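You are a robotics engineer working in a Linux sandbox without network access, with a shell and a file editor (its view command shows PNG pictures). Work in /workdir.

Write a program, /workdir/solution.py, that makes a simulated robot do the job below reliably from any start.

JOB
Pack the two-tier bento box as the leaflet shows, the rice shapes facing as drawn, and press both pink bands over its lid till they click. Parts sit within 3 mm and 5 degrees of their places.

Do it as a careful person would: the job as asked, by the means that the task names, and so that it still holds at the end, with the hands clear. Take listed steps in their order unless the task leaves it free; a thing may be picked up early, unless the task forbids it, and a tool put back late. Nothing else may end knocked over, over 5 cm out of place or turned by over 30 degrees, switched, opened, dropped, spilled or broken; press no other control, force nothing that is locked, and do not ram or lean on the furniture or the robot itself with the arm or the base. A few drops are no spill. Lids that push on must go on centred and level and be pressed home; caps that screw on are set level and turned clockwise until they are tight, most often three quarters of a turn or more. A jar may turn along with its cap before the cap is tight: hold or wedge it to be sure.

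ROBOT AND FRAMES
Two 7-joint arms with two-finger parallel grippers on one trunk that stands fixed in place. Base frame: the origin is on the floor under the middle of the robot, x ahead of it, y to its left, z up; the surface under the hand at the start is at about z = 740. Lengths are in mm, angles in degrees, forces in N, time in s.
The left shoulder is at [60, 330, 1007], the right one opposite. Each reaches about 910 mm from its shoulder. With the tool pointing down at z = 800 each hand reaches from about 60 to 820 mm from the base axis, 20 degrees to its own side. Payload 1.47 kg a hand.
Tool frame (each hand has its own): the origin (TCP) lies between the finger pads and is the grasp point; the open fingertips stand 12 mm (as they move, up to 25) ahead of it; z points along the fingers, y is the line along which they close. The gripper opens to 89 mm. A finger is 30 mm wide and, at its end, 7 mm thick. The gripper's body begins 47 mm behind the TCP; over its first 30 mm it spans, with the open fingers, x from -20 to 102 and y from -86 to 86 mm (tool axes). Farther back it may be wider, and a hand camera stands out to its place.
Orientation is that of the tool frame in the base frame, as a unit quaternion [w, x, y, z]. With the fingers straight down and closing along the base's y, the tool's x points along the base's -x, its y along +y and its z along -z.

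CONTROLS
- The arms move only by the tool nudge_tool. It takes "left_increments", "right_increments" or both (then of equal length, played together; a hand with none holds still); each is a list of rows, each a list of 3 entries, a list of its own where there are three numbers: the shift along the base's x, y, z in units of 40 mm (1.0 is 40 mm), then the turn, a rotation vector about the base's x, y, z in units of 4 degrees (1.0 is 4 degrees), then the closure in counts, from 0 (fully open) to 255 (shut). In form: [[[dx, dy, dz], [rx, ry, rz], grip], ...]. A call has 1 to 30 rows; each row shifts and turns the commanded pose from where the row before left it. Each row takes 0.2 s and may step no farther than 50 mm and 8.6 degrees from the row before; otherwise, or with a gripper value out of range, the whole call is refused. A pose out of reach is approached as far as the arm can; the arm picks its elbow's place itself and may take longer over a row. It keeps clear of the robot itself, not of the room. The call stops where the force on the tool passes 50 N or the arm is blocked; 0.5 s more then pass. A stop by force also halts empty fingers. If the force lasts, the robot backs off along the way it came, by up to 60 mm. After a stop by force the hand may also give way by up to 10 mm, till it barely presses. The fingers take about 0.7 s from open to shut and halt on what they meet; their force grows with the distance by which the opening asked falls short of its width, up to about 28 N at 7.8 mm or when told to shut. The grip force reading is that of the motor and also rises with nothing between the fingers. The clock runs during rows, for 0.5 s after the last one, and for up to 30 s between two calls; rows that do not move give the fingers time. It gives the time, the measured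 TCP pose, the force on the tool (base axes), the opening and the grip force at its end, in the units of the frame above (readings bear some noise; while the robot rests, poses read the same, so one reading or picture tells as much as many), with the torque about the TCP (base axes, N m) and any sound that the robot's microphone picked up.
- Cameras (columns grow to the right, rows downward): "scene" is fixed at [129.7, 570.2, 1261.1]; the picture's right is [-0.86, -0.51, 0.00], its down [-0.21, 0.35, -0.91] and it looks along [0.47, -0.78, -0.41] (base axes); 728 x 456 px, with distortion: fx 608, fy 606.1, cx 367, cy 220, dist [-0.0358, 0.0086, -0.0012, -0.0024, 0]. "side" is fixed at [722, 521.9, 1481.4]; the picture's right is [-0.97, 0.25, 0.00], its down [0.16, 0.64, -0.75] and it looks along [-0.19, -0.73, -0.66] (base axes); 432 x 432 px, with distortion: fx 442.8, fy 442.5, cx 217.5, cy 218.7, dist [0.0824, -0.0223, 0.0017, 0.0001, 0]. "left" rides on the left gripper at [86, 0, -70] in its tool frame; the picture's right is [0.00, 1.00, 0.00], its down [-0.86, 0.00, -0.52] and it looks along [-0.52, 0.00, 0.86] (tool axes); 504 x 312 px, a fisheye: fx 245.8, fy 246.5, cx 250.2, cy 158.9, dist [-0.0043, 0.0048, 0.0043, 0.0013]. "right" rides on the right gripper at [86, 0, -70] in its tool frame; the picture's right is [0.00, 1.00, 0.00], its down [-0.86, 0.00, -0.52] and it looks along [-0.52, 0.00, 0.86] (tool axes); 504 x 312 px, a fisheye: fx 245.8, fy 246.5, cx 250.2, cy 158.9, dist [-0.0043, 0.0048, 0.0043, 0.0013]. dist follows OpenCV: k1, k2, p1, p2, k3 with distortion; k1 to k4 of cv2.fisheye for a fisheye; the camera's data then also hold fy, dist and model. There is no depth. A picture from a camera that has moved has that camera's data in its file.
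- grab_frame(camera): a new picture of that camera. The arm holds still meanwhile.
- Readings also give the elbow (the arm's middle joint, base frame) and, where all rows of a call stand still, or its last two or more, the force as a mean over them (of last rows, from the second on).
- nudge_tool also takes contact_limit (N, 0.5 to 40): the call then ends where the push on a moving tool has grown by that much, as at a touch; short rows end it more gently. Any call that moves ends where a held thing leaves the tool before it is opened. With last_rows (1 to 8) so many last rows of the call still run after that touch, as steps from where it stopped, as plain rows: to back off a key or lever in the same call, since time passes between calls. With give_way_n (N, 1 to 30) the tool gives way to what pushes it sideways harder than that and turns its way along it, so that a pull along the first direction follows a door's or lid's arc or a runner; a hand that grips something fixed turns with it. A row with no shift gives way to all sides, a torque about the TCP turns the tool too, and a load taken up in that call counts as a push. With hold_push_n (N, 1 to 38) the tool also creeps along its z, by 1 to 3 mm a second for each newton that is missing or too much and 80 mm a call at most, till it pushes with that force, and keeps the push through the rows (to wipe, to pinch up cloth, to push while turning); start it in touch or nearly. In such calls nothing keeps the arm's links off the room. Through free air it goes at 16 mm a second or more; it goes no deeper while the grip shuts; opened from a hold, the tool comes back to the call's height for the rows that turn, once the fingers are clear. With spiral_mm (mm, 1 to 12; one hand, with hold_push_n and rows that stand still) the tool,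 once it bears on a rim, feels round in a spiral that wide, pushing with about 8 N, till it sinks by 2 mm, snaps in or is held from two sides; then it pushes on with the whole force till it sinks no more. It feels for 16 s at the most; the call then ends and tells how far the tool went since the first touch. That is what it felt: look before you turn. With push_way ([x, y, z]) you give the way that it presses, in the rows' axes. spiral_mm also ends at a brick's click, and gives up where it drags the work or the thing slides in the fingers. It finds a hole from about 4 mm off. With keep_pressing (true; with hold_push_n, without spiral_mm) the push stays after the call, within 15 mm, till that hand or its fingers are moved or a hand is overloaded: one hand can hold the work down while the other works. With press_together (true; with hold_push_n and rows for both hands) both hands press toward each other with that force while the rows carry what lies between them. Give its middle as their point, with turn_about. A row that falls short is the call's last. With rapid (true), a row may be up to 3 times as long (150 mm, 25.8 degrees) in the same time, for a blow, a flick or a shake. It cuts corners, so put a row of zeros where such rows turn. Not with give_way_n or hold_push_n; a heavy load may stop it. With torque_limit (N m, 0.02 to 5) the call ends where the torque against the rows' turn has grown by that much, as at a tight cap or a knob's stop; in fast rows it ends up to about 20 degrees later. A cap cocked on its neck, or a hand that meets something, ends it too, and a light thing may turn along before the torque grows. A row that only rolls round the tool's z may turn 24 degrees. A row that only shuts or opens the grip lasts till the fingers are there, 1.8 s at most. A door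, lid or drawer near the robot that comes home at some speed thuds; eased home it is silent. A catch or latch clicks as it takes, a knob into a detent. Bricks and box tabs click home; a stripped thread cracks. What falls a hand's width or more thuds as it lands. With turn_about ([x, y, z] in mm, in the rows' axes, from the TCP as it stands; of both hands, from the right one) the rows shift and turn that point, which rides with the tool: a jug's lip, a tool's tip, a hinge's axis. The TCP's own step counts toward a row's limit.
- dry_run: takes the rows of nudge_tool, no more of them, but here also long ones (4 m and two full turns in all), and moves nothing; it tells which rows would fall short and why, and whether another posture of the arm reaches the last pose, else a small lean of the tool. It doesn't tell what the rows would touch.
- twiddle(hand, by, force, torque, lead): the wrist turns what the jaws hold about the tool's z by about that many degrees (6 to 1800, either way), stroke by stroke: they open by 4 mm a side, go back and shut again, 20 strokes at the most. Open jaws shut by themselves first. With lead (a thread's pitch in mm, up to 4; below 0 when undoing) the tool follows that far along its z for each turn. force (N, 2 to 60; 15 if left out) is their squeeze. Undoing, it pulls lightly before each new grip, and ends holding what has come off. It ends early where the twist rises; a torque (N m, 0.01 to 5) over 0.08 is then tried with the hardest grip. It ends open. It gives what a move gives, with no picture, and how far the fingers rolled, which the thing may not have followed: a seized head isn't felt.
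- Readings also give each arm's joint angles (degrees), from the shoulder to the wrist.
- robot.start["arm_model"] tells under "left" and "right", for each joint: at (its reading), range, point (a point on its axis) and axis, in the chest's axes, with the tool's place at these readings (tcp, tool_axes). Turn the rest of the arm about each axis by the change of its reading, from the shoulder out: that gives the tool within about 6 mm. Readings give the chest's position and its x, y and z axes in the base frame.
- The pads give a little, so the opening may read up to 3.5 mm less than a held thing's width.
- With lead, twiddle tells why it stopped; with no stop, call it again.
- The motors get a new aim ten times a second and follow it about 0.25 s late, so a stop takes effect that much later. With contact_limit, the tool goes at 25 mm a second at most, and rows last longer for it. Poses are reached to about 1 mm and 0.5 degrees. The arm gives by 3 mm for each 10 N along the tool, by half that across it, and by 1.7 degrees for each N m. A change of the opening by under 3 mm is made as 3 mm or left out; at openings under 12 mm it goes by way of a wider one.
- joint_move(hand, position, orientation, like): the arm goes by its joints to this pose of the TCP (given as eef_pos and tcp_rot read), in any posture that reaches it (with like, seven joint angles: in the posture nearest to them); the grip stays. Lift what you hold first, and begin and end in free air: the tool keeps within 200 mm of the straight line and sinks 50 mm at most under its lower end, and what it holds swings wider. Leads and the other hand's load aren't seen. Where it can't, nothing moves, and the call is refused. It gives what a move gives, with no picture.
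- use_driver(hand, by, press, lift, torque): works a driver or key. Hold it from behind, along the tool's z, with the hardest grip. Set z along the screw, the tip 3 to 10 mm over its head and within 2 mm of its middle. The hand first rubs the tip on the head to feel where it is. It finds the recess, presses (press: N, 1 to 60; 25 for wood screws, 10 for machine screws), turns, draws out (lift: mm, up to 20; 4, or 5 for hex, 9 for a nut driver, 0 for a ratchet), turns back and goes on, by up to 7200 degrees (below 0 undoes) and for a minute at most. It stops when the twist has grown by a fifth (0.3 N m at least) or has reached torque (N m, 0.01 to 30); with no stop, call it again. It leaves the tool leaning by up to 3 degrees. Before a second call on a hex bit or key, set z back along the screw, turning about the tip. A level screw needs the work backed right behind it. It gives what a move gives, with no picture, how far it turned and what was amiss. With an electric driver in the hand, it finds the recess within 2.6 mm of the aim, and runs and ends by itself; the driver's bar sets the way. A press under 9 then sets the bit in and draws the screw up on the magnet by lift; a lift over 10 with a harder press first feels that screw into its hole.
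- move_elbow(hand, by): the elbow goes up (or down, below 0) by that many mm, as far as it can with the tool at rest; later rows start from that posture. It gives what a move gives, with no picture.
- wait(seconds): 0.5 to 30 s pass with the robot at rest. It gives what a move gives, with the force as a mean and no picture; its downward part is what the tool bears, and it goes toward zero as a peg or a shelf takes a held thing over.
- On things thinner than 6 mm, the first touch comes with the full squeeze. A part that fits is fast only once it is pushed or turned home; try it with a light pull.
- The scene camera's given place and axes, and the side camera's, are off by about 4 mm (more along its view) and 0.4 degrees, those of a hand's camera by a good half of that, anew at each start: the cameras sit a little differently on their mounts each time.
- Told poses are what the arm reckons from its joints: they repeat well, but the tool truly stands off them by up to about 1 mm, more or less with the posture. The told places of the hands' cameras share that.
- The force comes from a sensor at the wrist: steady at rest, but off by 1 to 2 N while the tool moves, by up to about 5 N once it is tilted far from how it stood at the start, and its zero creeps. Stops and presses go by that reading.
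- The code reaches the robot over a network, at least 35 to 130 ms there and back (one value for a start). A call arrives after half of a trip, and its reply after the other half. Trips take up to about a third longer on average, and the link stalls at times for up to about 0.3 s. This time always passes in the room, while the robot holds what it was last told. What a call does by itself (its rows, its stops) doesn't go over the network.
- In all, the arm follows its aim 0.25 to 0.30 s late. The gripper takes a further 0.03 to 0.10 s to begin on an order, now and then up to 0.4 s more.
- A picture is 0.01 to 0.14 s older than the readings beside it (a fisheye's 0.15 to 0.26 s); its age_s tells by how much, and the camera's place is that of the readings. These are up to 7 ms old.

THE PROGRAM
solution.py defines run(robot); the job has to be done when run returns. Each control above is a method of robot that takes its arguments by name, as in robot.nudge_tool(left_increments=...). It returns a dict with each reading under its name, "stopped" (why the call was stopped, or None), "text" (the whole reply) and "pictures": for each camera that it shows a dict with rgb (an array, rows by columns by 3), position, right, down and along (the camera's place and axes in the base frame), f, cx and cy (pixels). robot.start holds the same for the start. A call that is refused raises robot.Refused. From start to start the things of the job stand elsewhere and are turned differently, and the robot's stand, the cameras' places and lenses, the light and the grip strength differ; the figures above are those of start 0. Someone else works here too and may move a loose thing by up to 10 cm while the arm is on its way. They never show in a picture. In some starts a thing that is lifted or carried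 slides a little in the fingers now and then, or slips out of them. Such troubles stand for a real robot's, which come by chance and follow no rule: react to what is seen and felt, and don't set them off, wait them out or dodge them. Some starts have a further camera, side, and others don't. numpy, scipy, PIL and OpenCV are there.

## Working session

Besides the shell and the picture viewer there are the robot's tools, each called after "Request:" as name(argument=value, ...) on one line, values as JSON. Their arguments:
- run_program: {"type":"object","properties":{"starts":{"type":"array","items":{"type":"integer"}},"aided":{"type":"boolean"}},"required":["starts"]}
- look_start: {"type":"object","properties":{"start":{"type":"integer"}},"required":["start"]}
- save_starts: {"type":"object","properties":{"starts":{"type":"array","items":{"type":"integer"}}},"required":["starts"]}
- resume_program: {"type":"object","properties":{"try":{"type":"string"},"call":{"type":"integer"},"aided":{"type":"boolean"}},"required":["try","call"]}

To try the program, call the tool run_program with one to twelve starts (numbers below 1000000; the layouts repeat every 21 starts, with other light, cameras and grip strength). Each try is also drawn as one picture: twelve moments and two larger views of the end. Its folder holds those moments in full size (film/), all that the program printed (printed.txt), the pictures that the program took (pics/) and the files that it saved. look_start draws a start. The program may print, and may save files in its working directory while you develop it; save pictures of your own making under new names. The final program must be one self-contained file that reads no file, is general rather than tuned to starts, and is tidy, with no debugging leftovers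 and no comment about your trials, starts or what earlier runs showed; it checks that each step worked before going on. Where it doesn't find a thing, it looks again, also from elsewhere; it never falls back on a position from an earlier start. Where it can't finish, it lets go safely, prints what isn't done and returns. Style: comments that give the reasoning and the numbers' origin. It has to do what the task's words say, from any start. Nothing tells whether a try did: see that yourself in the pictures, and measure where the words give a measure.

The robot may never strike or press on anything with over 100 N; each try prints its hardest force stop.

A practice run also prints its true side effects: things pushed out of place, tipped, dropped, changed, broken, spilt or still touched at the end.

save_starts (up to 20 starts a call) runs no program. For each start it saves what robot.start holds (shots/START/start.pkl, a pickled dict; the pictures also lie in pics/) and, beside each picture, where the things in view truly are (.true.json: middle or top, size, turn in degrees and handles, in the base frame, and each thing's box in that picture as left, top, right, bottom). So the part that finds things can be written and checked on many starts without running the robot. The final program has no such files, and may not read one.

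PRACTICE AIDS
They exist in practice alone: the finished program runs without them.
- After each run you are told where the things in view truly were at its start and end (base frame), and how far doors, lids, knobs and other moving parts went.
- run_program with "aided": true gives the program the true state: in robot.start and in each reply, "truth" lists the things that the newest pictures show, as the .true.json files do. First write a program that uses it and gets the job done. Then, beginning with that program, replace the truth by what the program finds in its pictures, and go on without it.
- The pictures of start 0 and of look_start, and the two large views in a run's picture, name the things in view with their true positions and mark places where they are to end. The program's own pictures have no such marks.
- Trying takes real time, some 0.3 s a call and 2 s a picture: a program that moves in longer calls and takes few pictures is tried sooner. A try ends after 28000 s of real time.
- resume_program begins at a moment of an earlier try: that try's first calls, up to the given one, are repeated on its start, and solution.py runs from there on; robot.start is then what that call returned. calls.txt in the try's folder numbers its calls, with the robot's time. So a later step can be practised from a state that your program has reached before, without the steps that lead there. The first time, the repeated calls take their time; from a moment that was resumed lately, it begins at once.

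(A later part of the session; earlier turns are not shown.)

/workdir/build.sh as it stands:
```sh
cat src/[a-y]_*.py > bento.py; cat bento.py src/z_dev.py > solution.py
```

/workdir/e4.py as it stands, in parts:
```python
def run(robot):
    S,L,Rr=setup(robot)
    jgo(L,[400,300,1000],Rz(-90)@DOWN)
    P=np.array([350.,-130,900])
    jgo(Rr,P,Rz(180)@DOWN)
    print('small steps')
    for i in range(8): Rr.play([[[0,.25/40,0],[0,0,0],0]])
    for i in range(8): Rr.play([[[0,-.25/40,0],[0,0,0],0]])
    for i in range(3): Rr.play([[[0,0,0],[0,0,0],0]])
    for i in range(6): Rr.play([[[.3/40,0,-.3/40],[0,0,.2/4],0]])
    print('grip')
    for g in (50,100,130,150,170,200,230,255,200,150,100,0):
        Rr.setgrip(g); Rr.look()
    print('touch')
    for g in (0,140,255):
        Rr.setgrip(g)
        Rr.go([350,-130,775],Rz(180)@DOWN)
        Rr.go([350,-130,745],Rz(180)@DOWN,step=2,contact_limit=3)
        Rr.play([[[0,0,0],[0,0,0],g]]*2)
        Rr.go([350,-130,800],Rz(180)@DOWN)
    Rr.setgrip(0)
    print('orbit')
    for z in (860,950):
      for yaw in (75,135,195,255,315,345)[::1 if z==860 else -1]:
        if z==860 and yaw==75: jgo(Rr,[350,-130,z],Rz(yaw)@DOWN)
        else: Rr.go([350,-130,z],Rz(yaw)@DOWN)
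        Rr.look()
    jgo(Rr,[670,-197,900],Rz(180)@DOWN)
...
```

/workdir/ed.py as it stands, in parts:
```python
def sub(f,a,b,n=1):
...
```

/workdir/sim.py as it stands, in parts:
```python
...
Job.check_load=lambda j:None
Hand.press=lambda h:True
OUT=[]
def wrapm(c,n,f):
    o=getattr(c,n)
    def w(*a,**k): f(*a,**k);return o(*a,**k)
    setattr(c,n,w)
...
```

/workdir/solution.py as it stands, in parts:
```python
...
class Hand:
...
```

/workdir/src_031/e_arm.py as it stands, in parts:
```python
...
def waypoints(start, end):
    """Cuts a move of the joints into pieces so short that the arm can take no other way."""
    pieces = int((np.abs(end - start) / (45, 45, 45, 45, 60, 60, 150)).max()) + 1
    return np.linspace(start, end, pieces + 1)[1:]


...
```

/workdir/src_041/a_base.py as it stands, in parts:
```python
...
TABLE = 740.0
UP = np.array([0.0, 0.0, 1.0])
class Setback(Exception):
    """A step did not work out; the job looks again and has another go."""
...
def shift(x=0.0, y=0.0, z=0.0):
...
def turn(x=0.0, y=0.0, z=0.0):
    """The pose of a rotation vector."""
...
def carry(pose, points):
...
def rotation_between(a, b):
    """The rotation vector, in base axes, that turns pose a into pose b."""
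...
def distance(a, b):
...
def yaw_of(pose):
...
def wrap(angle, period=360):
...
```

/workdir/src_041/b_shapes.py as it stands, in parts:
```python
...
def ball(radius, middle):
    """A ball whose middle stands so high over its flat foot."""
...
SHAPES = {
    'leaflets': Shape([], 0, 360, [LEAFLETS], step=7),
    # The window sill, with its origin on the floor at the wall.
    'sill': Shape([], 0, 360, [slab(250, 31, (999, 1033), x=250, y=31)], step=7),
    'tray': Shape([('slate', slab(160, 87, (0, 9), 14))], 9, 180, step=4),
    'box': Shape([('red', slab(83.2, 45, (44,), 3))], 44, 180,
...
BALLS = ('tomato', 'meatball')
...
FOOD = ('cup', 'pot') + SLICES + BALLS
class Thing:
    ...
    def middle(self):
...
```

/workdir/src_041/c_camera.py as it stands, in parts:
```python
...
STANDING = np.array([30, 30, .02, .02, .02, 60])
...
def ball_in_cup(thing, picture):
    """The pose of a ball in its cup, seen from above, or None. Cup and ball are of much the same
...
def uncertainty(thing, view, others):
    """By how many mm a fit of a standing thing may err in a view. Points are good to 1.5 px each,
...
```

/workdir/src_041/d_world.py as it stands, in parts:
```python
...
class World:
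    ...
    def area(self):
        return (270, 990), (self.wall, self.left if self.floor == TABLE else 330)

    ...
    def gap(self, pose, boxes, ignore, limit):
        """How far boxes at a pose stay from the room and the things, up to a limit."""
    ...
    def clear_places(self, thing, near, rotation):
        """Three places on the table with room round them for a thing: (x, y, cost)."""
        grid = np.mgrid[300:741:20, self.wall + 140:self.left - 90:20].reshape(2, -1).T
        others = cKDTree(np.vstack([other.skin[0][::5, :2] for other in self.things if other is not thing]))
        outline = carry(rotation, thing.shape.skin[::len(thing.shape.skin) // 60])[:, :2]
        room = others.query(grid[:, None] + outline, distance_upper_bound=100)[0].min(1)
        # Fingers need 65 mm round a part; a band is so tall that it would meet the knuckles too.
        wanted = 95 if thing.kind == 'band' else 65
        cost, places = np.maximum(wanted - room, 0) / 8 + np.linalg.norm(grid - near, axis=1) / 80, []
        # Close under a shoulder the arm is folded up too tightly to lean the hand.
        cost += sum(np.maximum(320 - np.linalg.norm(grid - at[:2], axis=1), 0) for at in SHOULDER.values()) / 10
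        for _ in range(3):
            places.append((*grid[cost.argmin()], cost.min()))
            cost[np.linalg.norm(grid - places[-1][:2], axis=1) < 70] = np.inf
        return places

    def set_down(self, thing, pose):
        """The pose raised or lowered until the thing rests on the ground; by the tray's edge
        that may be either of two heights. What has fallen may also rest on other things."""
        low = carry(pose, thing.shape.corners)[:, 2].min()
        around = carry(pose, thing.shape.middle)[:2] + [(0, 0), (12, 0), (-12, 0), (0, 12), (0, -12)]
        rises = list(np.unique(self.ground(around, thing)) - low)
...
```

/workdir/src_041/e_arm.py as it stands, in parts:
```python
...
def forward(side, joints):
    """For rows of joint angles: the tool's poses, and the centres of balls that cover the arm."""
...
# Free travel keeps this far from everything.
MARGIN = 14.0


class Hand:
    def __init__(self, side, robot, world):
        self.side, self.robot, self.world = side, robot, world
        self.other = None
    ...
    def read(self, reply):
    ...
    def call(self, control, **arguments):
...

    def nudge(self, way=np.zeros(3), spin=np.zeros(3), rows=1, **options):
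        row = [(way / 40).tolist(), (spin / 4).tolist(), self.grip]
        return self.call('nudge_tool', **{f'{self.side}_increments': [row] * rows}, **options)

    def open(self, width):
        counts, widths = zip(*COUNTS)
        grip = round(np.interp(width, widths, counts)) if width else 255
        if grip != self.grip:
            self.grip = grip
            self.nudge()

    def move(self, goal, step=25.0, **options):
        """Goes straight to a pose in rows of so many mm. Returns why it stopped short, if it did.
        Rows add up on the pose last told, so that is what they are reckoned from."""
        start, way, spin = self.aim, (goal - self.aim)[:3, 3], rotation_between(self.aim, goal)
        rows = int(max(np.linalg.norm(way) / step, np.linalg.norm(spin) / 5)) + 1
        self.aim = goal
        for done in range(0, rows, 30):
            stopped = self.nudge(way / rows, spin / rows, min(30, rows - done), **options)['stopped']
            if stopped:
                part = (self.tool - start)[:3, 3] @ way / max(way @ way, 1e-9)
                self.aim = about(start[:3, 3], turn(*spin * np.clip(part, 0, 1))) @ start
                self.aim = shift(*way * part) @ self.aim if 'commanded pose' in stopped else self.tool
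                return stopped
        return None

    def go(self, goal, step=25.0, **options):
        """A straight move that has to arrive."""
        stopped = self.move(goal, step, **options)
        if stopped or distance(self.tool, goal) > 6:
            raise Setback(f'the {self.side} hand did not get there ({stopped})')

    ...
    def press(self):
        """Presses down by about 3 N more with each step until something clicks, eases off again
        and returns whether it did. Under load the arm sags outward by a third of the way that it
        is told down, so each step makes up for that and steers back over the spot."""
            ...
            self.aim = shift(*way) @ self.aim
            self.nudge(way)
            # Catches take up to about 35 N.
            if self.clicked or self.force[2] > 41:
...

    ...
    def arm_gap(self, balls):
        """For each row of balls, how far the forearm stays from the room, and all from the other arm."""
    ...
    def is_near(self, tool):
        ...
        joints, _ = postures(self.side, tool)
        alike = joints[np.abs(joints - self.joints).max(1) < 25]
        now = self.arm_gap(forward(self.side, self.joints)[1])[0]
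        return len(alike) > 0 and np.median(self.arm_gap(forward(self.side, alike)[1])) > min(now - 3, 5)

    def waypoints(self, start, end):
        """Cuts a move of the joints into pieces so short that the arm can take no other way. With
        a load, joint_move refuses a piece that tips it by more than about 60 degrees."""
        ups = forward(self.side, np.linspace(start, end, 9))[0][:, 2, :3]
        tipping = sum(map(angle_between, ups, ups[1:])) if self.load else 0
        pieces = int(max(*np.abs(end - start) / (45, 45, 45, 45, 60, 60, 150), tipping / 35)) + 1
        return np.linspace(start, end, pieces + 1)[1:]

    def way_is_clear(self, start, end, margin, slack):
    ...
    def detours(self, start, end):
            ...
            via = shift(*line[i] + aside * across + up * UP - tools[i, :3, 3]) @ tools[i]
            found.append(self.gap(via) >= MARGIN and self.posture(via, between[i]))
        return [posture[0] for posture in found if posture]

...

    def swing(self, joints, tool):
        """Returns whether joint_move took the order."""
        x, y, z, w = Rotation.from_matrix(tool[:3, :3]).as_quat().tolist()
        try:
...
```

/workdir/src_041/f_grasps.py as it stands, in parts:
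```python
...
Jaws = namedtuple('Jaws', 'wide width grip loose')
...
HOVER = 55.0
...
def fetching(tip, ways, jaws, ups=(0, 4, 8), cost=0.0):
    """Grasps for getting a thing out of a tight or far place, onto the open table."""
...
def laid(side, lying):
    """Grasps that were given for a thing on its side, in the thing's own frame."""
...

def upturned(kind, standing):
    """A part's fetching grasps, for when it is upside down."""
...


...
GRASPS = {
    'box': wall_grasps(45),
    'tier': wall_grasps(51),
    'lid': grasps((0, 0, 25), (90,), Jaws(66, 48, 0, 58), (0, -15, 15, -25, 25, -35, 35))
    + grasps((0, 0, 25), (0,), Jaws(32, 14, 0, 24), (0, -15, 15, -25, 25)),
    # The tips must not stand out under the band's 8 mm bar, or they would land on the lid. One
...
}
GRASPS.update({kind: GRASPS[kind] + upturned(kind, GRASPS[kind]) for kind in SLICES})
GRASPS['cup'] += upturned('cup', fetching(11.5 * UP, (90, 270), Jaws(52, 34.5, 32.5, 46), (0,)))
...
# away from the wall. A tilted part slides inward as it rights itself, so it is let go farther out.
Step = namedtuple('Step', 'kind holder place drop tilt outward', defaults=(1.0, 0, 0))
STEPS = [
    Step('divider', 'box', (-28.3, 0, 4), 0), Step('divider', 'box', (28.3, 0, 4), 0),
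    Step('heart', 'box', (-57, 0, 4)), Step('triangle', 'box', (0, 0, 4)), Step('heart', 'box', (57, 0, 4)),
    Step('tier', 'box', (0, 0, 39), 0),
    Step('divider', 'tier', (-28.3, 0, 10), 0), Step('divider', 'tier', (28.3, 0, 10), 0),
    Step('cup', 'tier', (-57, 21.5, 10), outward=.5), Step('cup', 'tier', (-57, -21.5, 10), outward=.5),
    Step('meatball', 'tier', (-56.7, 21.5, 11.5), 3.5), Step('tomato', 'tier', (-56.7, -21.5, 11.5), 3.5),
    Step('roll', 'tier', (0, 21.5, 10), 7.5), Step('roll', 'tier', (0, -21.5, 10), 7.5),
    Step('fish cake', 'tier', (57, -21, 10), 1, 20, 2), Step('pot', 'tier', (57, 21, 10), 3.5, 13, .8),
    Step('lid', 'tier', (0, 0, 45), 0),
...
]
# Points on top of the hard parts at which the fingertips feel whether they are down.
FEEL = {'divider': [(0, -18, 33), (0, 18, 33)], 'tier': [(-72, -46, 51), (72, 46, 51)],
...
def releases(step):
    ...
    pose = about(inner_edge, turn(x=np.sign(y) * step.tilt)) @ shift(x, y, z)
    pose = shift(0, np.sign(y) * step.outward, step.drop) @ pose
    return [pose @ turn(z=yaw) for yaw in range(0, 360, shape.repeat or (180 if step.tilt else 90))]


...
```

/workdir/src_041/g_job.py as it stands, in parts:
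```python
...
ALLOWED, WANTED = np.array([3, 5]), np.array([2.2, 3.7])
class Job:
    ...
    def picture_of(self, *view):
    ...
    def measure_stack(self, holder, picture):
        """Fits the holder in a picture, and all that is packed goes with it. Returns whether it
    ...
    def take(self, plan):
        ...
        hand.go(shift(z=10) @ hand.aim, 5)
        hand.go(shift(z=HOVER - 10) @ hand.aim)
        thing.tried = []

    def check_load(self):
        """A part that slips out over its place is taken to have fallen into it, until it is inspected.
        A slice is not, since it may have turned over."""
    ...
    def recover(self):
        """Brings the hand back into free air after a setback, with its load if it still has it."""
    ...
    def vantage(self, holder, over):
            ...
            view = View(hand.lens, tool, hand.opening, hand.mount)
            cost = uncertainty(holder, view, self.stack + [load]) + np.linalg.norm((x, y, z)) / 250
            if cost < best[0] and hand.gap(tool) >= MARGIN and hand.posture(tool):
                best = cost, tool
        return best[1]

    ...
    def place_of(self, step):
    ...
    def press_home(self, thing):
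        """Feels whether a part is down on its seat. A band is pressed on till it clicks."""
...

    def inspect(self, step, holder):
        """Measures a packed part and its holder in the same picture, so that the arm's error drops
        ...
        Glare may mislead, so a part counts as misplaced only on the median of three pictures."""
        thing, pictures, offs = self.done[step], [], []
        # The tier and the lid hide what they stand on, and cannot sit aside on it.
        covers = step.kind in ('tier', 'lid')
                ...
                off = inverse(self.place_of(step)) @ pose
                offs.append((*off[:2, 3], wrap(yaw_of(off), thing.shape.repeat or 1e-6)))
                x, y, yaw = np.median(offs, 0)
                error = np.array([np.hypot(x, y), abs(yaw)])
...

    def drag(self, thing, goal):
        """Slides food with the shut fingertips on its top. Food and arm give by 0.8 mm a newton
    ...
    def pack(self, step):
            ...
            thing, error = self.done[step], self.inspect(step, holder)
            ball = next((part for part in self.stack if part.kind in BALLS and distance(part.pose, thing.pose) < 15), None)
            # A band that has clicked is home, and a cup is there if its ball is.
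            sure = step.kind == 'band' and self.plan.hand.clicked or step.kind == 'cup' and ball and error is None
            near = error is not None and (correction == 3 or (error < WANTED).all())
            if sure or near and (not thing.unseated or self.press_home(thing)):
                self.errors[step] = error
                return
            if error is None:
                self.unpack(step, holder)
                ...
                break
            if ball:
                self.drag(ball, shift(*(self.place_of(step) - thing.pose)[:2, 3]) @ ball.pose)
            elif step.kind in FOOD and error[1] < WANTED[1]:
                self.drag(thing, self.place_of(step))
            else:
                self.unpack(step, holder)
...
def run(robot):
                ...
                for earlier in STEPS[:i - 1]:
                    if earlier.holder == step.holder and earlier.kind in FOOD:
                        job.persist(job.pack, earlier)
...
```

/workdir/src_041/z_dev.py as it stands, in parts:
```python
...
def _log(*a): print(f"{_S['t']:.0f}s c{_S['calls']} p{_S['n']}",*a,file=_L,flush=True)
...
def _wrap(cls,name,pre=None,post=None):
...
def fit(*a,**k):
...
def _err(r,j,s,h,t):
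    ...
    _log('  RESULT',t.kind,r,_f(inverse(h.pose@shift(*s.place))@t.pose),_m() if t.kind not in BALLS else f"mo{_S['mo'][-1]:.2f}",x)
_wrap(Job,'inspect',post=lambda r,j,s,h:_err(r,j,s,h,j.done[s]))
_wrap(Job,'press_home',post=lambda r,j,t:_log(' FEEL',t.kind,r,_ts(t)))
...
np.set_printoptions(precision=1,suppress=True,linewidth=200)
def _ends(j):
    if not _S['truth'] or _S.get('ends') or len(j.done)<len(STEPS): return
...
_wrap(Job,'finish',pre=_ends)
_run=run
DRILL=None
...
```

```bash
cd /workdir && cat > p20.py <<'EOF'
from ed import sub
# 1. slow carrying
sub('e','''MARGIN = 14.0
''','''MARGIN = 14.0
# Lengths of rows. What slips out flies on at the hand's speed, so a load only goes 60 mm a second.
BRISK, LADEN = 25.0, 12.0
# A load stays 100 mm behind the table's front edge where it can, so that it would not roll off.
FRONT = 320.0
''')
sub('e','''    def nudge(self, way=np.zeros(3), spin=np.zeros(3), rows=1, **options):
        row = [(way / 40).tolist(), (spin / 4).tolist(), self.grip]
        return self.call('nudge_tool', **{f'{self.side}_increments': [row] * rows}, **options)
''','''    def nudge(self, steps, **options):
        """Plays (shift, rotation vector) pairs as rows. Returns why it stopped short, if it did."""
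        rows = [[(way / 40).tolist(), (spin / 4).tolist(), self.grip] for way, spin in steps]
        return self.call('nudge_tool', **{f'{self.side}_increments': rows}, **options)['stopped']
''')
sub('e','''            self.nudge()
''','''            self.nudge(np.zeros((1, 2, 3)))
''')
sub('e','''            self.nudge(way)
''','''            self.nudge([(way, np.zeros(3))])
''')
sub('e','def move(self, goal, step=25.0,','def move(self, goal, step,')
sub('e','''self.nudge(way / rows, spin / rows, min(30, rows - done), **options)['stopped']''','''self.nudge([(way / rows, spin / rows)] * min(30, rows - done), **options)''')
sub('e',"""if 'commanded pose' in stopped""",'''if "row's line" in stopped''')
sub('e','''    def go(self, goal, step=25.0, **options):
        """A straight move that has to arrive."""
        stopped = self.move(goal, step, **options)
''','''    def go(self, goal, step=None):
        """A straight move that has to arrive."""
        stopped = self.move(goal, step or (LADEN if self.load else BRISK))
''')
sub('e','''        """Cuts a move of the joints into pieces so short that the arm can take no other way. With
        a load, joint_move refuses a piece that tips it by more than about 60 degrees."""
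        ups = forward(self.side, np.linspace(start, end, 9))[0][:, 2, :3]
        tipping = sum(map(angle_between, ups, ups[1:])) if self.load else 0
        pieces = int(max(*np.abs(end - start) / (45, 45, 45, 45, 60, 60, 150), tipping / 35)) + 1
        return np.linspace(start, end, pieces + 1)[1:]
''','''        """Cuts a move of the joints into pieces so short that the arm can take no other way."""
        longest = np.array([45, 45, 45, 45, 60, 60, 150]) * (.6 if self.load else 1)
        return np.linspace(start, end, int(max(np.abs(end - start) / longest)) + 2)[1:]
''')
sub('e','''    def swing(self, joints, tool):
        """Returns whether joint_move took the order."""
''','''    def glide(self, joints):
        """Takes the tool, in slow rows, along the way that it would go by the joints."""
        tools = forward(self.side, np.linspace(self.joints, joints, 9))[0]
        rows = int(8 * max(max(distance(a, b) / LADEN, np.linalg.norm(rotation_between(a, b)) / 6)
                           for a, b in zip(tools, tools[1:]))) + 1
        tools = [self.aim, *forward(self.side, np.linspace(self.joints, joints, rows + 1)[1:])[0]]
        steps = [((b - a)[:3, 3], rotation_between(a, b)) for a, b in zip(tools, tools[1:])]
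        for done in range(0, rows, 30):
            if stopped := self.nudge(steps[done:done + 30]):
                raise Setback(f'the {self.side} arm stopped on its way ({stopped})')
        self.aim = tools[-1]

    def swing(self, joints, tool):
        """Returns whether joint_move took the order. It is too quick for a load, so then it only
        sets the elbow right."""
        if self.load:
            self.glide(joints)
''')
# 2. front edge
sub('e','''            found.append(self.gap(via) >= MARGIN and''','''            found.append(via[0, 3] > FRONT and self.gap(via) >= MARGIN and''')
sub('g','''            cost = uncertainty(holder, view, self.stack + [load]) + np.linalg.norm((x, y, z)) / 250
''','''            cost = uncertainty(holder, view, self.stack + [load]) + np.linalg.norm((x, y, z)) / 250
            cost += max(FRONT - load.middle[0], 0) / 100
''')
sub('d','''        return (270, 990), (self.wall, self.left if self.floor == TABLE else 330)''','''        """Where things are searched for. Once the kit is known, that is wherever a part may roll."""
        return ((225, 990), (self.wall, self.left)) if self.floor == TABLE else ((270, 990), (self.wall, 330))''')
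# 3.
sub('e','''        alike = joints[np.abs(joints - self.joints).max(1) < 25]
        now = self.arm_gap(forward(self.side, self.joints)[1])[0]
        return len(alike) > 0 and np.median(self.arm_gap(forward(self.side, alike)[1])) > min(now - 3, 5)
''','''        now, then = forward(self.side, self.joints)[1], forward(self.side, joints)[1]
        # With the upper arm upright, its joints' angles say little; the elbow's place stands for them.
        alike = (np.abs(joints - self.joints)[:, 3:].max(1) < 25) & (np.linalg.norm(then - now, axis=2)[:, 0] < 130)
        return alike.any() and np.median(self.arm_gap(then[alike])) > min(self.arm_gap(now)[0] - 3, 5)
''')
# 4.
sub('g','''        hand.go(shift(z=HOVER - 10) @ hand.aim)
        thing.tried = []
''','''        hand.go(shift(z=HOVER - 10) @ hand.aim)
        if hand.gap(hand.tool) < 3:
            self.recover()
        thing.tried = []
''')
# 5., 7.
sub('g','''    def inspect(self, step, holder):''','''    def inspect(self, step, holder, pictures=()):''')
sub('g','''        thing, pictures, offs = self.done[step], [], []
''','''        thing, pictures, offs = self.done[step], list(pictures), []
''')
sub('g','''        for _ in range(3):
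            pictures.append(self.picture_of(carry(thing.pose, thing.shape.height * UP), 125 + thing.shape.radius,
                                            0, pictures))
            if self.measure_stack(thing if covers else holder, pictures[-1]) and covers:
                return np.zeros(2)
            if step.kind in BALLS:
                pose = ball_in_cup(thing, pictures[-1])
            else:
                result = fit(thing, thing.pose, pictures[-1:], self.stack, STANDING, (8, 5, 3, 2, 2), pictures[-1])
''','''        for i in range(3):
            if i == len(pictures):
                top = carry(thing.pose, thing.shape.height * UP)
                pictures.append(self.picture_of(top, 125 + thing.shape.radius, 0, pictures))
            picture = pictures[i]
            if self.measure_stack(thing if covers else holder, picture) and covers:
                return np.zeros(2)
            if step.kind in BALLS:
                pose = ball_in_cup(thing, picture)
            else:
                result = fit(thing, thing.pose, [picture], self.stack, STANDING, (8, 5, 3, 2, 2), picture)
''')
sub('g','''                offs.append((*off[:2, 3], wrap(yaw_of(off), thing.shape.repeat or 1e-6)))
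''','''                # A band's legs leave it no play across the box.
                offs.append((*off[:2, 3] * (1, step.kind != 'band'), wrap(yaw_of(off), thing.shape.repeat or 1e-6)))
''')
sub('g','''            ball = next((part for part in self.stack if part.kind in BALLS and distance(part.pose, thing.pose) < 15), None)
            # A band that has clicked is home, and a cup is there if its ball is.
            sure = step.kind == 'band' and self.plan.hand.clicked or step.kind == 'cup' and ball and error is None
            near = error is not None and (correction == 3 or (error < WANTED).all())
            if sure or near and (not thing.unseated or self.press_home(thing)):
                self.errors[step] = error
                return
''','''            errors = {step: error}
            # A ball takes its cup along when it is slid, so the two are centred together.
            if step in CUP_OF and error is not None:
                cup_error = self.inspect(CUP_OF[step], holder, thing.pictures)
                errors.update({} if cup_error is None else {CUP_OF[step]: cup_error})
            way = np.mean([(self.place_of(part) - self.done[part].pose)[:2, 3] for part in errors], 0)
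            near = error is not None and (correction == 3 or (list(errors.values()) < WANTED).all()
                                          or len(errors) > 1 and np.linalg.norm(way) < .8)
            clicked = step.kind == 'band' and self.plan.hand.clicked
            if clicked or near and (not thing.unseated or self.press_home(thing)):
                self.errors.update(errors)
                return
''')
sub('g','''            if ball:
                self.drag(ball, shift(*(self.place_of(step) - thing.pose)[:2, 3]) @ ball.pose)
            elif step.kind in FOOD and error[1] < WANTED[1]:
                self.drag(thing, self.place_of(step))
''','''            if step.kind in FOOD and error[1] < WANTED[1]:
                self.drag(thing, shift(*way) @ thing.pose)
''')
sub('g','''earlier.kind in FOOD:''','''earlier.kind in FOOD and earlier not in CUP_OF.values():''')
# 8.
sub('f','''Step = namedtuple('Step', 'kind holder place drop tilt outward', defaults=(1.0, 0, 0))''','''# A cup follows the leaning fingers a little as they leave it.
Step = namedtuple('Step', 'kind holder place drop tilt aside', defaults=(1.0, 0, (0, 0)))''')
sub('f','''(-57, 21.5, 10), outward=.5), Step('cup', 'tier', (-57, -21.5, 10), outward=.5)''','''(-57, 21.5, 10), aside=(-.7, .5)), Step('cup', 'tier', (-57, -21.5, 10), aside=(-.7, -.5))''')
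sub('f','''1, 20, 2), Step('pot', 'tier', (57, 21, 10), 3.5, 13, .8),''','''1, 20, (0, -2.7)), Step('pot', 'tier', (57, 21, 10), 3.5, 13, (0, .8)),''')
sub('f','''shift(0, np.sign(y) * step.outward, step.drop)''','''shift(*step.aside, step.drop)''')
sub('f','''# Points on top of the hard''','''CUP_OF = {step: STEPS[i - 2] for i, step in enumerate(STEPS) if step.kind in BALLS}
# Points on top of the hard''')
# 6.
sub('f','''def upturned(kind, standing):''','''def lying_grasps(kind):
    """Grasps from above for a slice that lies where the hand cannot lean: by its flat faces, and
    by its widest part if it is a rice shape."""
    shape, result = SHAPES[kind], []
    for side, way in itertools.product(shape.sides, (0, 90) if shape.repeat else (0,)):
        points = carry(turn(z=-way) @ side, shape.corners)
        low, high = points[:, 1].min(), points[:, 1].max()
        level = min(points[np.abs(points[:, 1] - end) < .3, 2].mean() for end in (low, high))
        tip = carry(turn(z=way), np.array([points[:, 0].mean(), (low + high) / 2, level - 4]))
        jaws = Jaws(*high - low + np.array([13, 0, -2.2, 6.4]))
        result += laid(side, fetching(tip, (way, way + 180), jaws, (0, 3) if way else (0, 5, 10), cost=2))
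    return result


def upturned(kind, standing):''')
sub('f','''upturned(kind, GRASPS[kind]) for kind''','''upturned(kind, GRASPS[kind]) + lying_grasps(kind) for kind''')
# dev
s=open('src/z_dev.py').read()
a=s.index('def _ends(j):');b=s.index('_run=run')
s=s[:a]+'''def _gl(r,h,j):
    d=h.joints-j;e=np.linalg.norm((forward(h.side,h.joints)[1]-forward(h.side,j)[1])[0,0]);g=h.arm_gap(forward(h.side,h.joints)[1])[0]
    if e>50 or g<0 or distance(h.tool,h.aim)>4: _log('  drift',d,f"elbow {e:.0f} gap {g:.0f} off {distance(h.tool,h.aim):.1f}")
_wrap(Hand,'glide',post=_gl)
'''+s[b:]
s=s.replace("post=lambda r,j,s,h:_err(","post=lambda r,j,s,h,*a:_err(")
open('src/z_dev.py','w').write(s)
EOF
python p20.py && sh build.sh && OMP_NUM_THREADS=1 timeout 550 python sim.py 0 3 7 9 12 16 2>&1 | cut -c1-600
```

```text
0 1131s real40 box [340. -40.] *BOXR0/0 ROOM *BANDR0/0 ROOM *BANDR0/0 *MEATR15/15 *FISHR45/45 *POTR24/24 ["jump30:['glide'][  -6.  -11.  -21.  157.  -34.   28. -102.][ 20. -24. -17. 160. -31.  46. -72.]", "jump39:['glide'][ -7.  31.  -1.  96.   1.  53. -21.][ 46.  54. -49.  72.  37.  70.  18.]", "jump33:['glide'][ 55.  15. -19. 117.  -0.  47. 104.][ 74.   1. -27. 139.   1.  39. 136.]", "jump30:['glide'][ 15.   7.   2. 118.  -0.  56.   0.][ 66.  30. -61. 104.  30.  63.  30.]", "jump32:['glide'][ 13.  17.   1. 106.   0.  57.  50.][ 49.  37. -49.  92.  30.  65.  82.]", "jump26:['glide'][ 25.  10.
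3 1060s real43 box [340. -40.] *BOXR0/0 *HEARR31/30 *TOMAR24/24 *ROLLR45/45 ["jump42:['glide'][ 37.  35.   1.  92.  -0.  53. -60.][ 91.  42. -59. 103.  41.  60. -20.]", "jump46:['glide'][ 42.  26.   0. 105.  -0.  49.   7.][100.  28. -57. 117.  31.  51.  53.]", "jump60:['glide'][ 47.  16.  -0. 119.  -0.  45.  74.][ 96.  10. -45. 132.  10.  42. 134.]", "jump26:['glide'][ 27.  37. -38.  98.  -2.  71. -86.][ 47.  32. -60. 110.  22.  78. -60.]", "jump27:['glide'][ 13.  20. -20. 111.   4.  74. -45.][ 56.  21. -60. 125.  31.  72. -20.]", "jump26:['glide'][  5.  11.  -6. 127.  15.  66.  -7.][ 84.  16.
7 1073s real34 box [320. -40.] *BOXR0/0 *HEARR6/15 *HEARR18/33 *TOMAR15/15 *POTR15/15 ["jump40:['glide'][  41.   22.    1.  115.  -37.   31. -104.][ 76.  33. -30.  98.   3.  49. -63.]", "jump41:['glide'][ 51.  29.   0.  98. -17.  51. -50.][ 83.  42. -33.  80.  24.  75.  -9.]", "jump38:['glide'][ 17.  16.  -5. 122.  -5.  39. 108.][-77.  25.  81. 134. -43.  50.  70.]", "jump51:['glide'][ 14.   4. -12. 137. -10.  39.  46.][-67.  48.  94. 145. -61.  74.  -3.]", "jump47:['glide'][ 18. -15.   2. 158.   1.  37.  20.][-50.  33.  97. 143. -44.  51. -10.]", "jump27:['glide'][ 28.  13.  -4. 110.   1.  57
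9 1187s real56 box [300.  22.] *BOXR0/0 *HEARR15/15 *TOMAR15/15 *ROLLR15/15 *POTR33/33 *POTR49/33 ["jump48:['glide'][ 27.  37.  -2.  84.   1.  59. 115.][-18.  44.  70. 104. -45.  66.  68.]", "jump46:['glide'][ 38.  21.  -0. 107.   0.  53.  38.][-28.  37.  86. 126. -43.  60.  -7.]", "jump35:['glide'][23. 48.  2. 70. -9. 48. 24.][-13.  46.  56.  90. -44.  62. -10.]", "jump32:['glide'][ 27.  31.   1.  93.  -2.  51. -34.][-30.  35.  71. 114. -32.  61. -66.]", "jump28:['glide'][ 32.  14.   1. 115.   6.  54. -93.][ -39.   29.   83.  131.  -21.   59. -122.]", "jump33:['glide'][19. 45.  3. 75. -9. 45.
12 1089s real36 box [340. -40.] *BOXR0/0 *CUPR12/33 *ROLLR36/42 *POTR24/24 ["jump35:['glide'][ 54.  16.   2. 116.  -0.  48. -94.][ 97.  12. -55. 134.  16.  40. -60.]", "jump42:['glide'][  9.  45.   1.  74.  -1.  60. -46.][ 63.  52. -54.  82.  39.  66.  -4.]", "jump39:['glide'][27. 38. -1. 84. -5. 58. 20.][ 88.  38. -56. 104.  32.  57.  58.]", "jump52:['glide'][ 49.  24. -10. 106.   0.  50.  80.][100.  14. -48. 127.  15.  44. 132.]", "jump25:['glide'][  23.   31.   -8.   89.   38.   72. -122.][  13.   23.   25.  103.   12.   84. -146.]", "jump27:['glide'][  41.   57.  -67.   93.   45.   61. -12
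16 1032s real24 box [340. -18.] *BOXR0/0 *HEARR7/15 *HEARR15/15 *MEATR15/15 ["jump29:['glide'][  9.  20.   5. 114. -11.  49. 114.][-53.  34.  62. 112. -40.  64.  86.]", "jump36:['glide'][  2.  18.  -1. 114.  -7.  53.  63.][-62.  41.  76. 127. -43.  68.  27.]", "jump36:['glide'][  3.  -3.   5. 145.   0.  37. 142.][ 95. -28. -73. 144. -35.  50. 108.]", "jump39:['glide'][ 23.  -9.  -2. 146.   0.  42.  81.][-62.  30.  97. 141. -39.  50.  48.]", "jump36:['glide'][ 47.  -4. -13. 143.   0.  41.  19.][-40.  25.  88. 138. -36.  47. -16.]", "jump70:['glide'][  33.   -3.    1.  145.    0.   38. -117.][ 9
```

```bash
cd /workdir && python - <<'EOF'
s=open('sim.py').read()
s=s.replace("Hand.press=lambda h:True","Hand.press=lambda h:True\n_gl=Hand.glide\ndef gl(h,j):\n    n=len(h.robot.notes);_gl(h,j);del h.robot.notes[n:]\nHand.glide=gl")
open('sim.py','w').write(s)
EOF
tail -3 solution.py
```

```text
    except Exception: _log(_tb.format_exc()[-900:]);print('CRASH',_tb.format_exc()[-100:])
    dog.cancel();_pk.dump(_fr,open('frames.pkl','wb'))
    print(f"end {_S['t']:.0f}s calls {_S['calls']} pics {_S['n']} real {_t.time()-t0:.0f}")
```

Request:
run_program(starts=[9,16,49,52], aided=true)

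```text
start 9: the program ran to its end; ended at 1525 s after 1048 calls; force stops 0; side effects: none; picture: runs/043_start9/film.png
truly, at the start (base frame, mm): bento box middle [670.0, -125.0, 763.0], turned -90.0 degrees; upper bento tier middle [512.0, 61.0, 766.0], turned 81.0 degrees; bento lid middle [800.0, -125.0, 760.0], turned -92.0 degrees; green divider middle [747.0, 167.0, 764.0], turned -95.0 degrees; green divider middle [743.0, 128.0, 764.0], turned -95.0 degrees; green divider middle [740.0, 88.0, 764.0], turned -95.0 degrees; green divider middle [736.0, 48.0, 764.0], turned -95.0 degrees; heart onigiri middle [523.0, -317.0, 762.0], turned 168.0 degrees; heart onigiri middle [690.0, -466.0, 753.0], turned 21.0 degrees; triangle onigiri middle [384.0, -293.0, 753.0], turned 124.0 degrees; orange food cup middle [394.0, -132.0, 750.0], turned 8.0 degrees; omelette roll middle [776.0, -325.0, 762.0], turned -1.0 degrees; orange food cup middle [772.0, -436.0, 759.0], turned 3.0 degrees; omelette roll middle [700.0, -391.0, 762.0], turned 53.0 degrees; cherry tomato middle [827.0, -270.0, 761.0], turned -150.0 degrees; meatball middle [462.0, -379.0, 752.0], turned -111.0 degrees
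truly, at the end (base frame, mm): bento box middle [298.0, 20.0, 762.0], turned 89.0 degrees; upper bento tier middle [298.0, 19.0, 804.0], turned 89.0 degrees; bento lid middle [298.0, 19.0, 843.0], turned 89.0 degrees; green divider middle [297.0, -9.0, 805.0], turned -91.0 degrees; green divider middle [299.0, 47.0, 805.0], turned -91.0 degrees; green divider middle [298.0, -9.0, 760.0], turned 89.0 degrees; green divider middle [298.0, 48.0, 760.0], turned 89.0 degrees; heart onigiri middle [299.0, 78.0, 757.0], turned -92.0 degrees; heart onigiri middle [297.0, -37.0, 757.0], turned -92.0 degrees; triangle onigiri middle [303.0, 20.0, 757.0], turned -91.0 degrees; orange food cup middle [321.0, 75.0, 799.0], turned 127.0 degrees; omelette roll middle [276.0, 19.0, 802.0], turned 29.0 degrees; orange food cup middle [278.0, 76.0, 799.0], turned -117.0 degrees; omelette roll middle [320.0, 18.0, 802.0], turned 67.0 degrees; cherry tomato middle [278.0, 76.0, 805.0], turned -136.0 degrees; meatball middle [320.0, 75.0, 805.0], turned -20.0 degrees
end 1525s calls 1048 pics 144 real 1374

start 16: the program ran to its end; ended at 1365 s after 982 calls; force stops 0; side effects: none; picture: runs/043_start16/film.png
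truly, at the start (base frame, mm): bento box middle [673.0, -120.0, 763.0], turned -91.0 degrees; upper bento tier middle [747.0, 95.0, 766.0], turned 93.0 degrees; bento lid middle [800.0, -125.0, 760.0], turned -92.0 degrees; green divider middle [639.0, 140.0, 764.0], turned -119.0 degrees; green divider middle [619.0, 105.0, 764.0], turned -119.0 degrees; green divider middle [600.0, 70.0, 764.0], turned -119.0 degrees; green divider middle [580.0, 35.0, 764.0], turned -119.0 degrees; heart onigiri middle [389.0, -410.0, 753.0], turned 17.0 degrees; heart onigiri middle [568.0, -230.0, 761.0], turned -62.0 degrees; triangle onigiri middle [382.0, -190.0, 753.0], turned -30.0 degrees; orange food cup middle [827.0, -389.0, 759.0], turned -18.0 degrees; omelette roll middle [692.0, -270.0, 762.0], turned 36.0 degrees; orange food cup middle [358.0, -306.0, 750.0], turned -104.0 degrees; omelette roll middle [614.0, -327.0, 762.0], turned 42.0 degrees; cherry tomato middle [554.0, -323.0, 761.0], turned -137.0 degrees; meatball middle [708.0, -461.0, 752.0], turned 166.0 degrees
truly, at the end (base frame, mm): bento box middle [340.0, -10.0, 762.0], turned -91.0 degrees; upper bento tier middle [340.0, -10.0, 804.0], turned 89.0 degrees; bento lid middle [339.0, -9.0, 843.0], turned -91.0 degrees; green divider middle [340.0, -38.0, 805.0], turned 89.0 degrees; green divider middle [340.0, 19.0, 805.0], turned -91.0 degrees; green divider middle [340.0, -38.0, 760.0], turned -91.0 degrees; green divider middle [341.0, 18.0, 760.0], turned -91.0 degrees; heart onigiri middle [340.0, -68.0, 757.0], turned -90.0 degrees; heart onigiri middle [341.0, 47.0, 757.0], turned -91.0 degrees; triangle onigiri middle [344.0, -10.0, 757.0], turned -91.0 degrees; orange food cup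 middle [320.0, 48.0, 799.0], turned -154.0 degrees; omelette roll middle [318.0, -9.0, 802.0], turned 10.0 degrees; orange food cup middle [363.0, 48.0, 799.0], turned 166.0 degrees; omelette roll middle [361.0, -9.0, 802.0], turned 81.0 degrees; cherry tomato middle [319.0, 48.0, 805.0], turned -166.0 degrees; meatball middle [362.0, 47.0, 805.0], turned -136.0 degrees
end 1365s calls 982 pics 136 real 1254

start 49: the program ran to its end; ended at 1455 s after 1046 calls; force stops 0; side effects: none; picture: runs/043_start49/film.png
truly, at the start (base frame, mm): bento box middle [673.0, -123.0, 763.0], turned -91.0 degrees; upper bento tier middle [799.0, 117.0, 766.0], turned -92.0 degrees; bento lid middle [804.0, -128.0, 760.0], turned -89.0 degrees; green divider middle [539.0, 153.0, 764.0], turned -94.0 degrees; green divider middle [536.0, 113.0, 764.0], turned -94.0 degrees; green divider middle [533.0, 74.0, 764.0], turned -94.0 degrees; green divider middle [530.0, 34.0, 764.0], turned -94.0 degrees; heart onigiri middle [566.0, -246.0, 759.0], turned 12.0 degrees; heart onigiri middle [522.0, -448.0, 760.0], turned -132.0 degrees; triangle onigiri middle [458.0, -279.0, 753.0], turned -94.0 degrees; orange food cup middle [494.0, -150.0, 750.0], turned -86.0 degrees; omelette roll middle [569.0, -363.0, 762.0], turned 5.0 degrees; orange food cup middle [882.0, -394.0, 750.0], turned -158.0 degrees; omelette roll middle [710.0, -273.0, 762.0], turned 97.0 degrees; cherry tomato middle [669.0, -465.0, 752.0], turned 64.0 degrees; meatball middle [532.0, -313.0, 761.0], turned 160.0 degrees
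truly, at the end (base frame, mm): bento box middle [317.0, -40.0, 762.0], turned -91.0 degrees; upper bento tier middle [317.0, -40.0, 804.0], turned -91.0 degrees; bento lid middle [317.0, -40.0, 843.0], turned 89.0 degrees; green divider middle [316.0, -68.0, 805.0], turned -91.0 degrees; green divider middle [318.0, -11.0, 805.0], turned -91.0 degrees; green divider middle [317.0, -68.0, 760.0], turned -91.0 degrees; green divider middle [318.0, -12.0, 760.0], turned 89.0 degrees; heart onigiri middle [318.0, 18.0, 757.0], turned -92.0 degrees; heart onigiri middle [316.0, -97.0, 757.0], turned -91.0 degrees; triangle onigiri middle [316.0, -35.0, 757.0], turned 29.0 degrees; orange food cup middle [340.0, 17.0, 799.0], turned 2.0 degrees; omelette roll middle [338.0, -40.0, 802.0], turned 18.0 degrees; orange food cup middle [297.0, 16.0, 799.0], turned 20.0 degrees; omelette roll middle [295.0, -39.0, 802.0], turned 65.0 degrees; cherry tomato middle [296.0, 18.0, 805.0], turned 64.0 degrees; meatball middle [339.0, 15.0, 805.0], turned 130.0 degrees
end 1455s calls 1046 pics 148 real 1320

start 52: the program ran to its end; ended at 311 s after 224 calls; force stops 0; side effects: none; picture: runs/043_start52/film.png
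truly, at the start (base frame, mm): bento box middle [665.0, -146.0, 763.0], turned -89.0 degrees; upper bento tier middle [737.0, 129.0, 766.0], turned -76.0 degrees; bento lid middle [785.0, -108.0, 760.0], turned -90.0 degrees; green divider middle [568.0, 150.0, 764.0], turned -77.0 degrees; green divider middle [577.0, 111.0, 764.0], turned -77.0 degrees; green divider middle [586.0, 72.0, 764.0], turned -77.0 degrees; green divider middle [595.0, 33.0, 764.0], turned -77.0 degrees; heart onigiri middle [718.0, -281.0, 762.0], turned 41.0 degrees; heart onigiri middle [430.0, -265.0, 753.0], turned -177.0 degrees; triangle onigiri middle [629.0, -437.0, 762.0], turned 108.0 degrees; orange food cup middle [506.0, -212.0, 750.0], turned 114.0 degrees; omelette roll middle [386.0, -334.0, 753.0], turned 164.0 degrees; orange food cup middle [763.0, -429.0, 759.0], turned 80.0 degrees; omelette roll middle [820.0, -312.0, 762.0], turned -152.0 degrees; cherry tomato middle [398.0, -182.0, 752.0], turned 139.0 degrees; meatball middle [530.0, -418.0, 761.0], turned -127.0 degrees
truly, at the end (base frame, mm): bento box middle [656.0, -90.0, 763.0], turned -89.0 degrees; upper bento tier middle [737.0, 129.0, 766.0], turned -76.0 degrees; bento lid middle [785.0, -108.0, 760.0], turned -90.0 degrees; green divider middle [568.0, 150.0, 764.0], turned -77.0 degrees; green divider middle [577.0, 111.0, 764.0], turned -77.0 degrees; green divider middle [586.0, 72.0, 764.0], turned -77.0 degrees; green divider middle [595.0, 33.0, 764.0], turned -77.0 degrees; heart onigiri middle [718.0, -281.0, 762.0], turned 41.0 degrees; heart onigiri middle [430.0, -265.0, 753.0], turned -177.0 degrees; triangle onigiri middle [629.0, -437.0, 762.0], turned 108.0 degrees; orange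 food cup middle [506.0, -212.0, 750.0], turned 114.0 degrees; omelette roll middle [386.0, -334.0, 753.0], turned 164.0 degrees; orange food cup middle [763.0, -429.0, 759.0], turned 80.0 degrees; omelette roll middle [820.0, -312.0, 762.0], turned -152.0 degrees; cherry tomato middle [398.0, -182.0, 752.0], turned 139.0 degrees; meatball middle [530.0, -418.0, 761.0], turned -127.0 degrees
Giving up: the jaws missed the box.
Not packed: divider, divider, heart, triangle, heart, tier, divider, divider, cup, cup, meatball, tomato, roll, roll, fish cake, pot, lid, band, band.
end 311s calls 224 pics 46 real 271
```

```bash
cd /workdir && cut -c1-230 runs/043_start52/log.txt | head -50; python sm.py 043 700; grep -h drift runs/043_*/log.txt | cut -c1-120 | awk 'NR%3==0' | head -30;  grep -c drift runs/043_*/log.txt
```

```text
56s c48 p12 survey wall -496.0 leaf [ 862. -337.] tray:0.30 box:0.66 tier:0.59 lid:0.45 band:0.73 band:0.63 divider:0.55 divider:0.41 divider:0.46 divider:0.47 roll:0.76 roll:0.69 pot:0.70 heart:0.74 heart:0.71 triangle:0.52 fish 
91s c55 p14  locate box 665.1,-146.0,740.0 y91.0 t0.0 m0.66 | true [665.0, -146.0, 763.0] y-89.0 t0 err [ 0.1 -0.  -0.5] dy-0.0
91s c55 p14  ASIDE box
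91s c55 p14  take right 619.1,-146.8,794.6 y91.0 t0.0 [22  4  0 14]
95s c59 p15  SETBACK the box has moved m0.01 e0.03 w0.00
106s c68 p17  locate box 658.6,-135.6,740.0 y90.8 t0.0 m0.25 | true [659.0, -90.0, 763.0] y-89.0 t0 err [ -0.4 -45.6  -0.5] dy-0.2
106s c68 p17  ASIDE box
106s c68 p17  take right 612.6,-136.2,794.6 y-89.2 t0.0 [22  4  0 14]
109s c71 p18  SETBACK the box has moved m0.23 e0.45 w0.07
120s c80 p20  locate box 658.2,-133.9,740.0 y90.7 t0.0 m0.26 | true [659.0, -90.0, 763.0] y-89.0 t0 err [ -0.8 -43.9  -0.5] dy-0.3
120s c80 p20  ASIDE box
120s c80 p20  take right 659.3,-218.9,794.6 y-179.3 t0.0 [22  4  0 14]
127s c85 p21   hover 659.3,-134.0,739.7 y90.8 t0.0 m0.16 e0.32 w0.00 | true [659.0, -90.0, 763.0] y-89.0 t0 err [  0.3 -44.   -0.8] dy-0.2
130s c88 p21  SETBACK the jaws missed the box m0.16 e0.32 w0.00
140s c96 p23  locate box 659.2,-137.4,739.7 y90.7 t0.0 m0.23 | true [659.0, -90.0, 763.0] y-89.0 t0 err [  0.2 -47.4  -0.8] dy-0.3
140s c96 p23  ASIDE box
140s c96 p23  take right 658.1,-52.4,794.3 y0.7 t0.0 [22  4  0 14]
143s c99 p24  SETBACK the box has moved m0.21 e0.41 w0.05
169s c118 p28  locate box 659.2,-136.9,740.0 y90.5 t0.0 m0.22 | true [659.0, -90.0, 763.0] y-89.0 t0 err [  0.2 -46.9  -0.5] dy-0.5
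169s c118 p28  ASIDE box
169s c118 p28  take left 652.0,-51.9,793.8 y-179.5 t15.0 [22  4  0 14]
177s c124 p29   hover 659.6,-135.5,739.6 y90.6 t0.0 m0.19 e0.37 w0.03 | true [659.0, -90.0, 763.0] y-89.0 t0 err [  0.6 -45.5  -0.9] dy-0.4
180s c127 p29  SETBACK the jaws missed the box m0.19 e0.37 w0.03
201s c141 p31  locate box 659.3,-137.3,739.6 y90.8 t0.0 m0.26 | true [659.0, -90.0, 763.0] y-89.0 t0 err [  0.3 -47.3  -0.9] dy-0.2
201s c141 p31  ASIDE box
201s c141 p31  take right 705.5,-147.1,791.9 y-89.2 t25.0 [22  4  0 14]
206s c145 p32  SETBACK the box has moved m0.24 e0.47 w0.03
233s c164 p36  locate box 659.2,-134.0,740.0 y90.6 t0.0 m0.24 | true [659.0, -90.0, 763.0] y-89.0 t0 err [  0.2 -44.   -0.5] dy-0.4
233s c164 p36  ASIDE box
233s c164 p36  take left 613.1,-128.1,793.8 y90.6 t15.0 [22  4  0 14]
240s c168 p37  SETBACK the box has moved m0.28 e0.46 w0.00
257s c181 p39  locate box 659.3,-136.5,740.0 y90.8 t0.0 m0.26 | true [659.0, -90.0, 763.0] y-89.0 t0 err [  0.3 -46.5  -0.5] dy-0.2
257s c181 p39  ASIDE box
257s c181 p39  take right 613.3,-137.1,794.6 y-89.2 t0.0 [22  4  0 14]
267s c189 p40   hover 658.7,-136.8,739.9 y90.7 t0.0 m0.23 e0.44 w0.04 | true [659.0, -90.0, 763.0] y-89.0 t0 err [ -0.3 -46.8  -0.6] dy-0.3
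270s c192 p40  SETBACK the jaws missed the box m0.23 e0.44 w0.04
282s c201 p42  locate box 656.3,-134.2,740.0 y90.9 t0.0 m0.26 | true [656.0, -90.0, 763.0] y-89.0 t0 err [  0.3 -44.2  -0.5] dy-0.1
282s c201 p42  ASIDE box
282s c201 p42  take right 702.3,-133.5,794.6 y90.9 t0.0 [22  4  0 14]
285s c204 p43  SETBACK the box has moved m0.25 e0.45 w0.00
296s c213 p45  locate box 656.3,-133.0,740.0 y90.9 t0.0 m0.26 | true [656.0, -90.0, 763.0] y-89.0 t0 err [  0.3 -43.   -0.5] dy-0.1
296s c213 p45  ASIDE box
296s c213 p45  take right 657.6,-217.9,794.6 y-179.1 t0.0 [22  4  0 14]
303s c218 p46   hover 657.4,-133.0,739.8 y91.0 t0.0 m0.14 e0.31 w0.00 | true [656.0, -90.0, 763.0] y-89.0 t0 err [  1.4 -43.   -0.7] dy0.0
307s c221 p46  SETBACK the jaws missed the box m0.14 e0.31 w0.00
## 9 1519s worst 1.0 tier BAD [] own: fish1.1 pot1.3 band1.1 band0.4
   516:FEEL tier True
## 16 1364s worst 1.5 roll BAD [] own: fish1.3 pot1.1 band0.7 band2.1
   590:left hand did not get there; 593:divider has slipped out; 676:FEEL divider True
## 49 1449s worst 1.7 onigiri BAD [] own: fish0.3 pot0.7 band0.9 band0.7
   96:box has moved; 669:FEEL divider True; 948:DRAG tomato; 1338:FEEL lid True
## 52 307s worst 412.3 meatball BAD ['tier 233.5 y13 t0', 'lid 130.2 y1 t0', 'divider 229.1 y12 t0', 'divider 189.7 y12 t0', 'divider 150.7 y12 t0', 'divider 112.4 y12 t0', 'heart 147.2 y130 t0', 'heart 255.8 y88 t0', 'trian 346.5 y43 t0', 'cup 219.5 y0 t0', 'roll 348.0 y0 t0', 'cup 405.7 y0 t0', 'roll 264.1 y0 t0', 'tomato 278.5 y0 t0', 'meatball 412.3 y0 t0'] own:
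   95:box has movedx2; 130:jaws missed box; 143:box has moved; 180:jaws missed box; 206:box has movedx2; 270:jaws missed box; 285:box has moved; 307:jaws missed box
439s c305 p50   drift [ 18.6   7.1 -21.   -0.3  11.9   1.1  -9.9] elbow 55 gap 93 off 1.0
778s c533 p74   drift [ 17.   19.1 -18.6  -1.9  21.8   8.4 -16.6] elbow 98 gap 54 off 0.5
runs/043_start16/log.txt:2
runs/043_start49/log.txt:2
runs/043_start52/log.txt:0
runs/043_start9/log.txt:2
```

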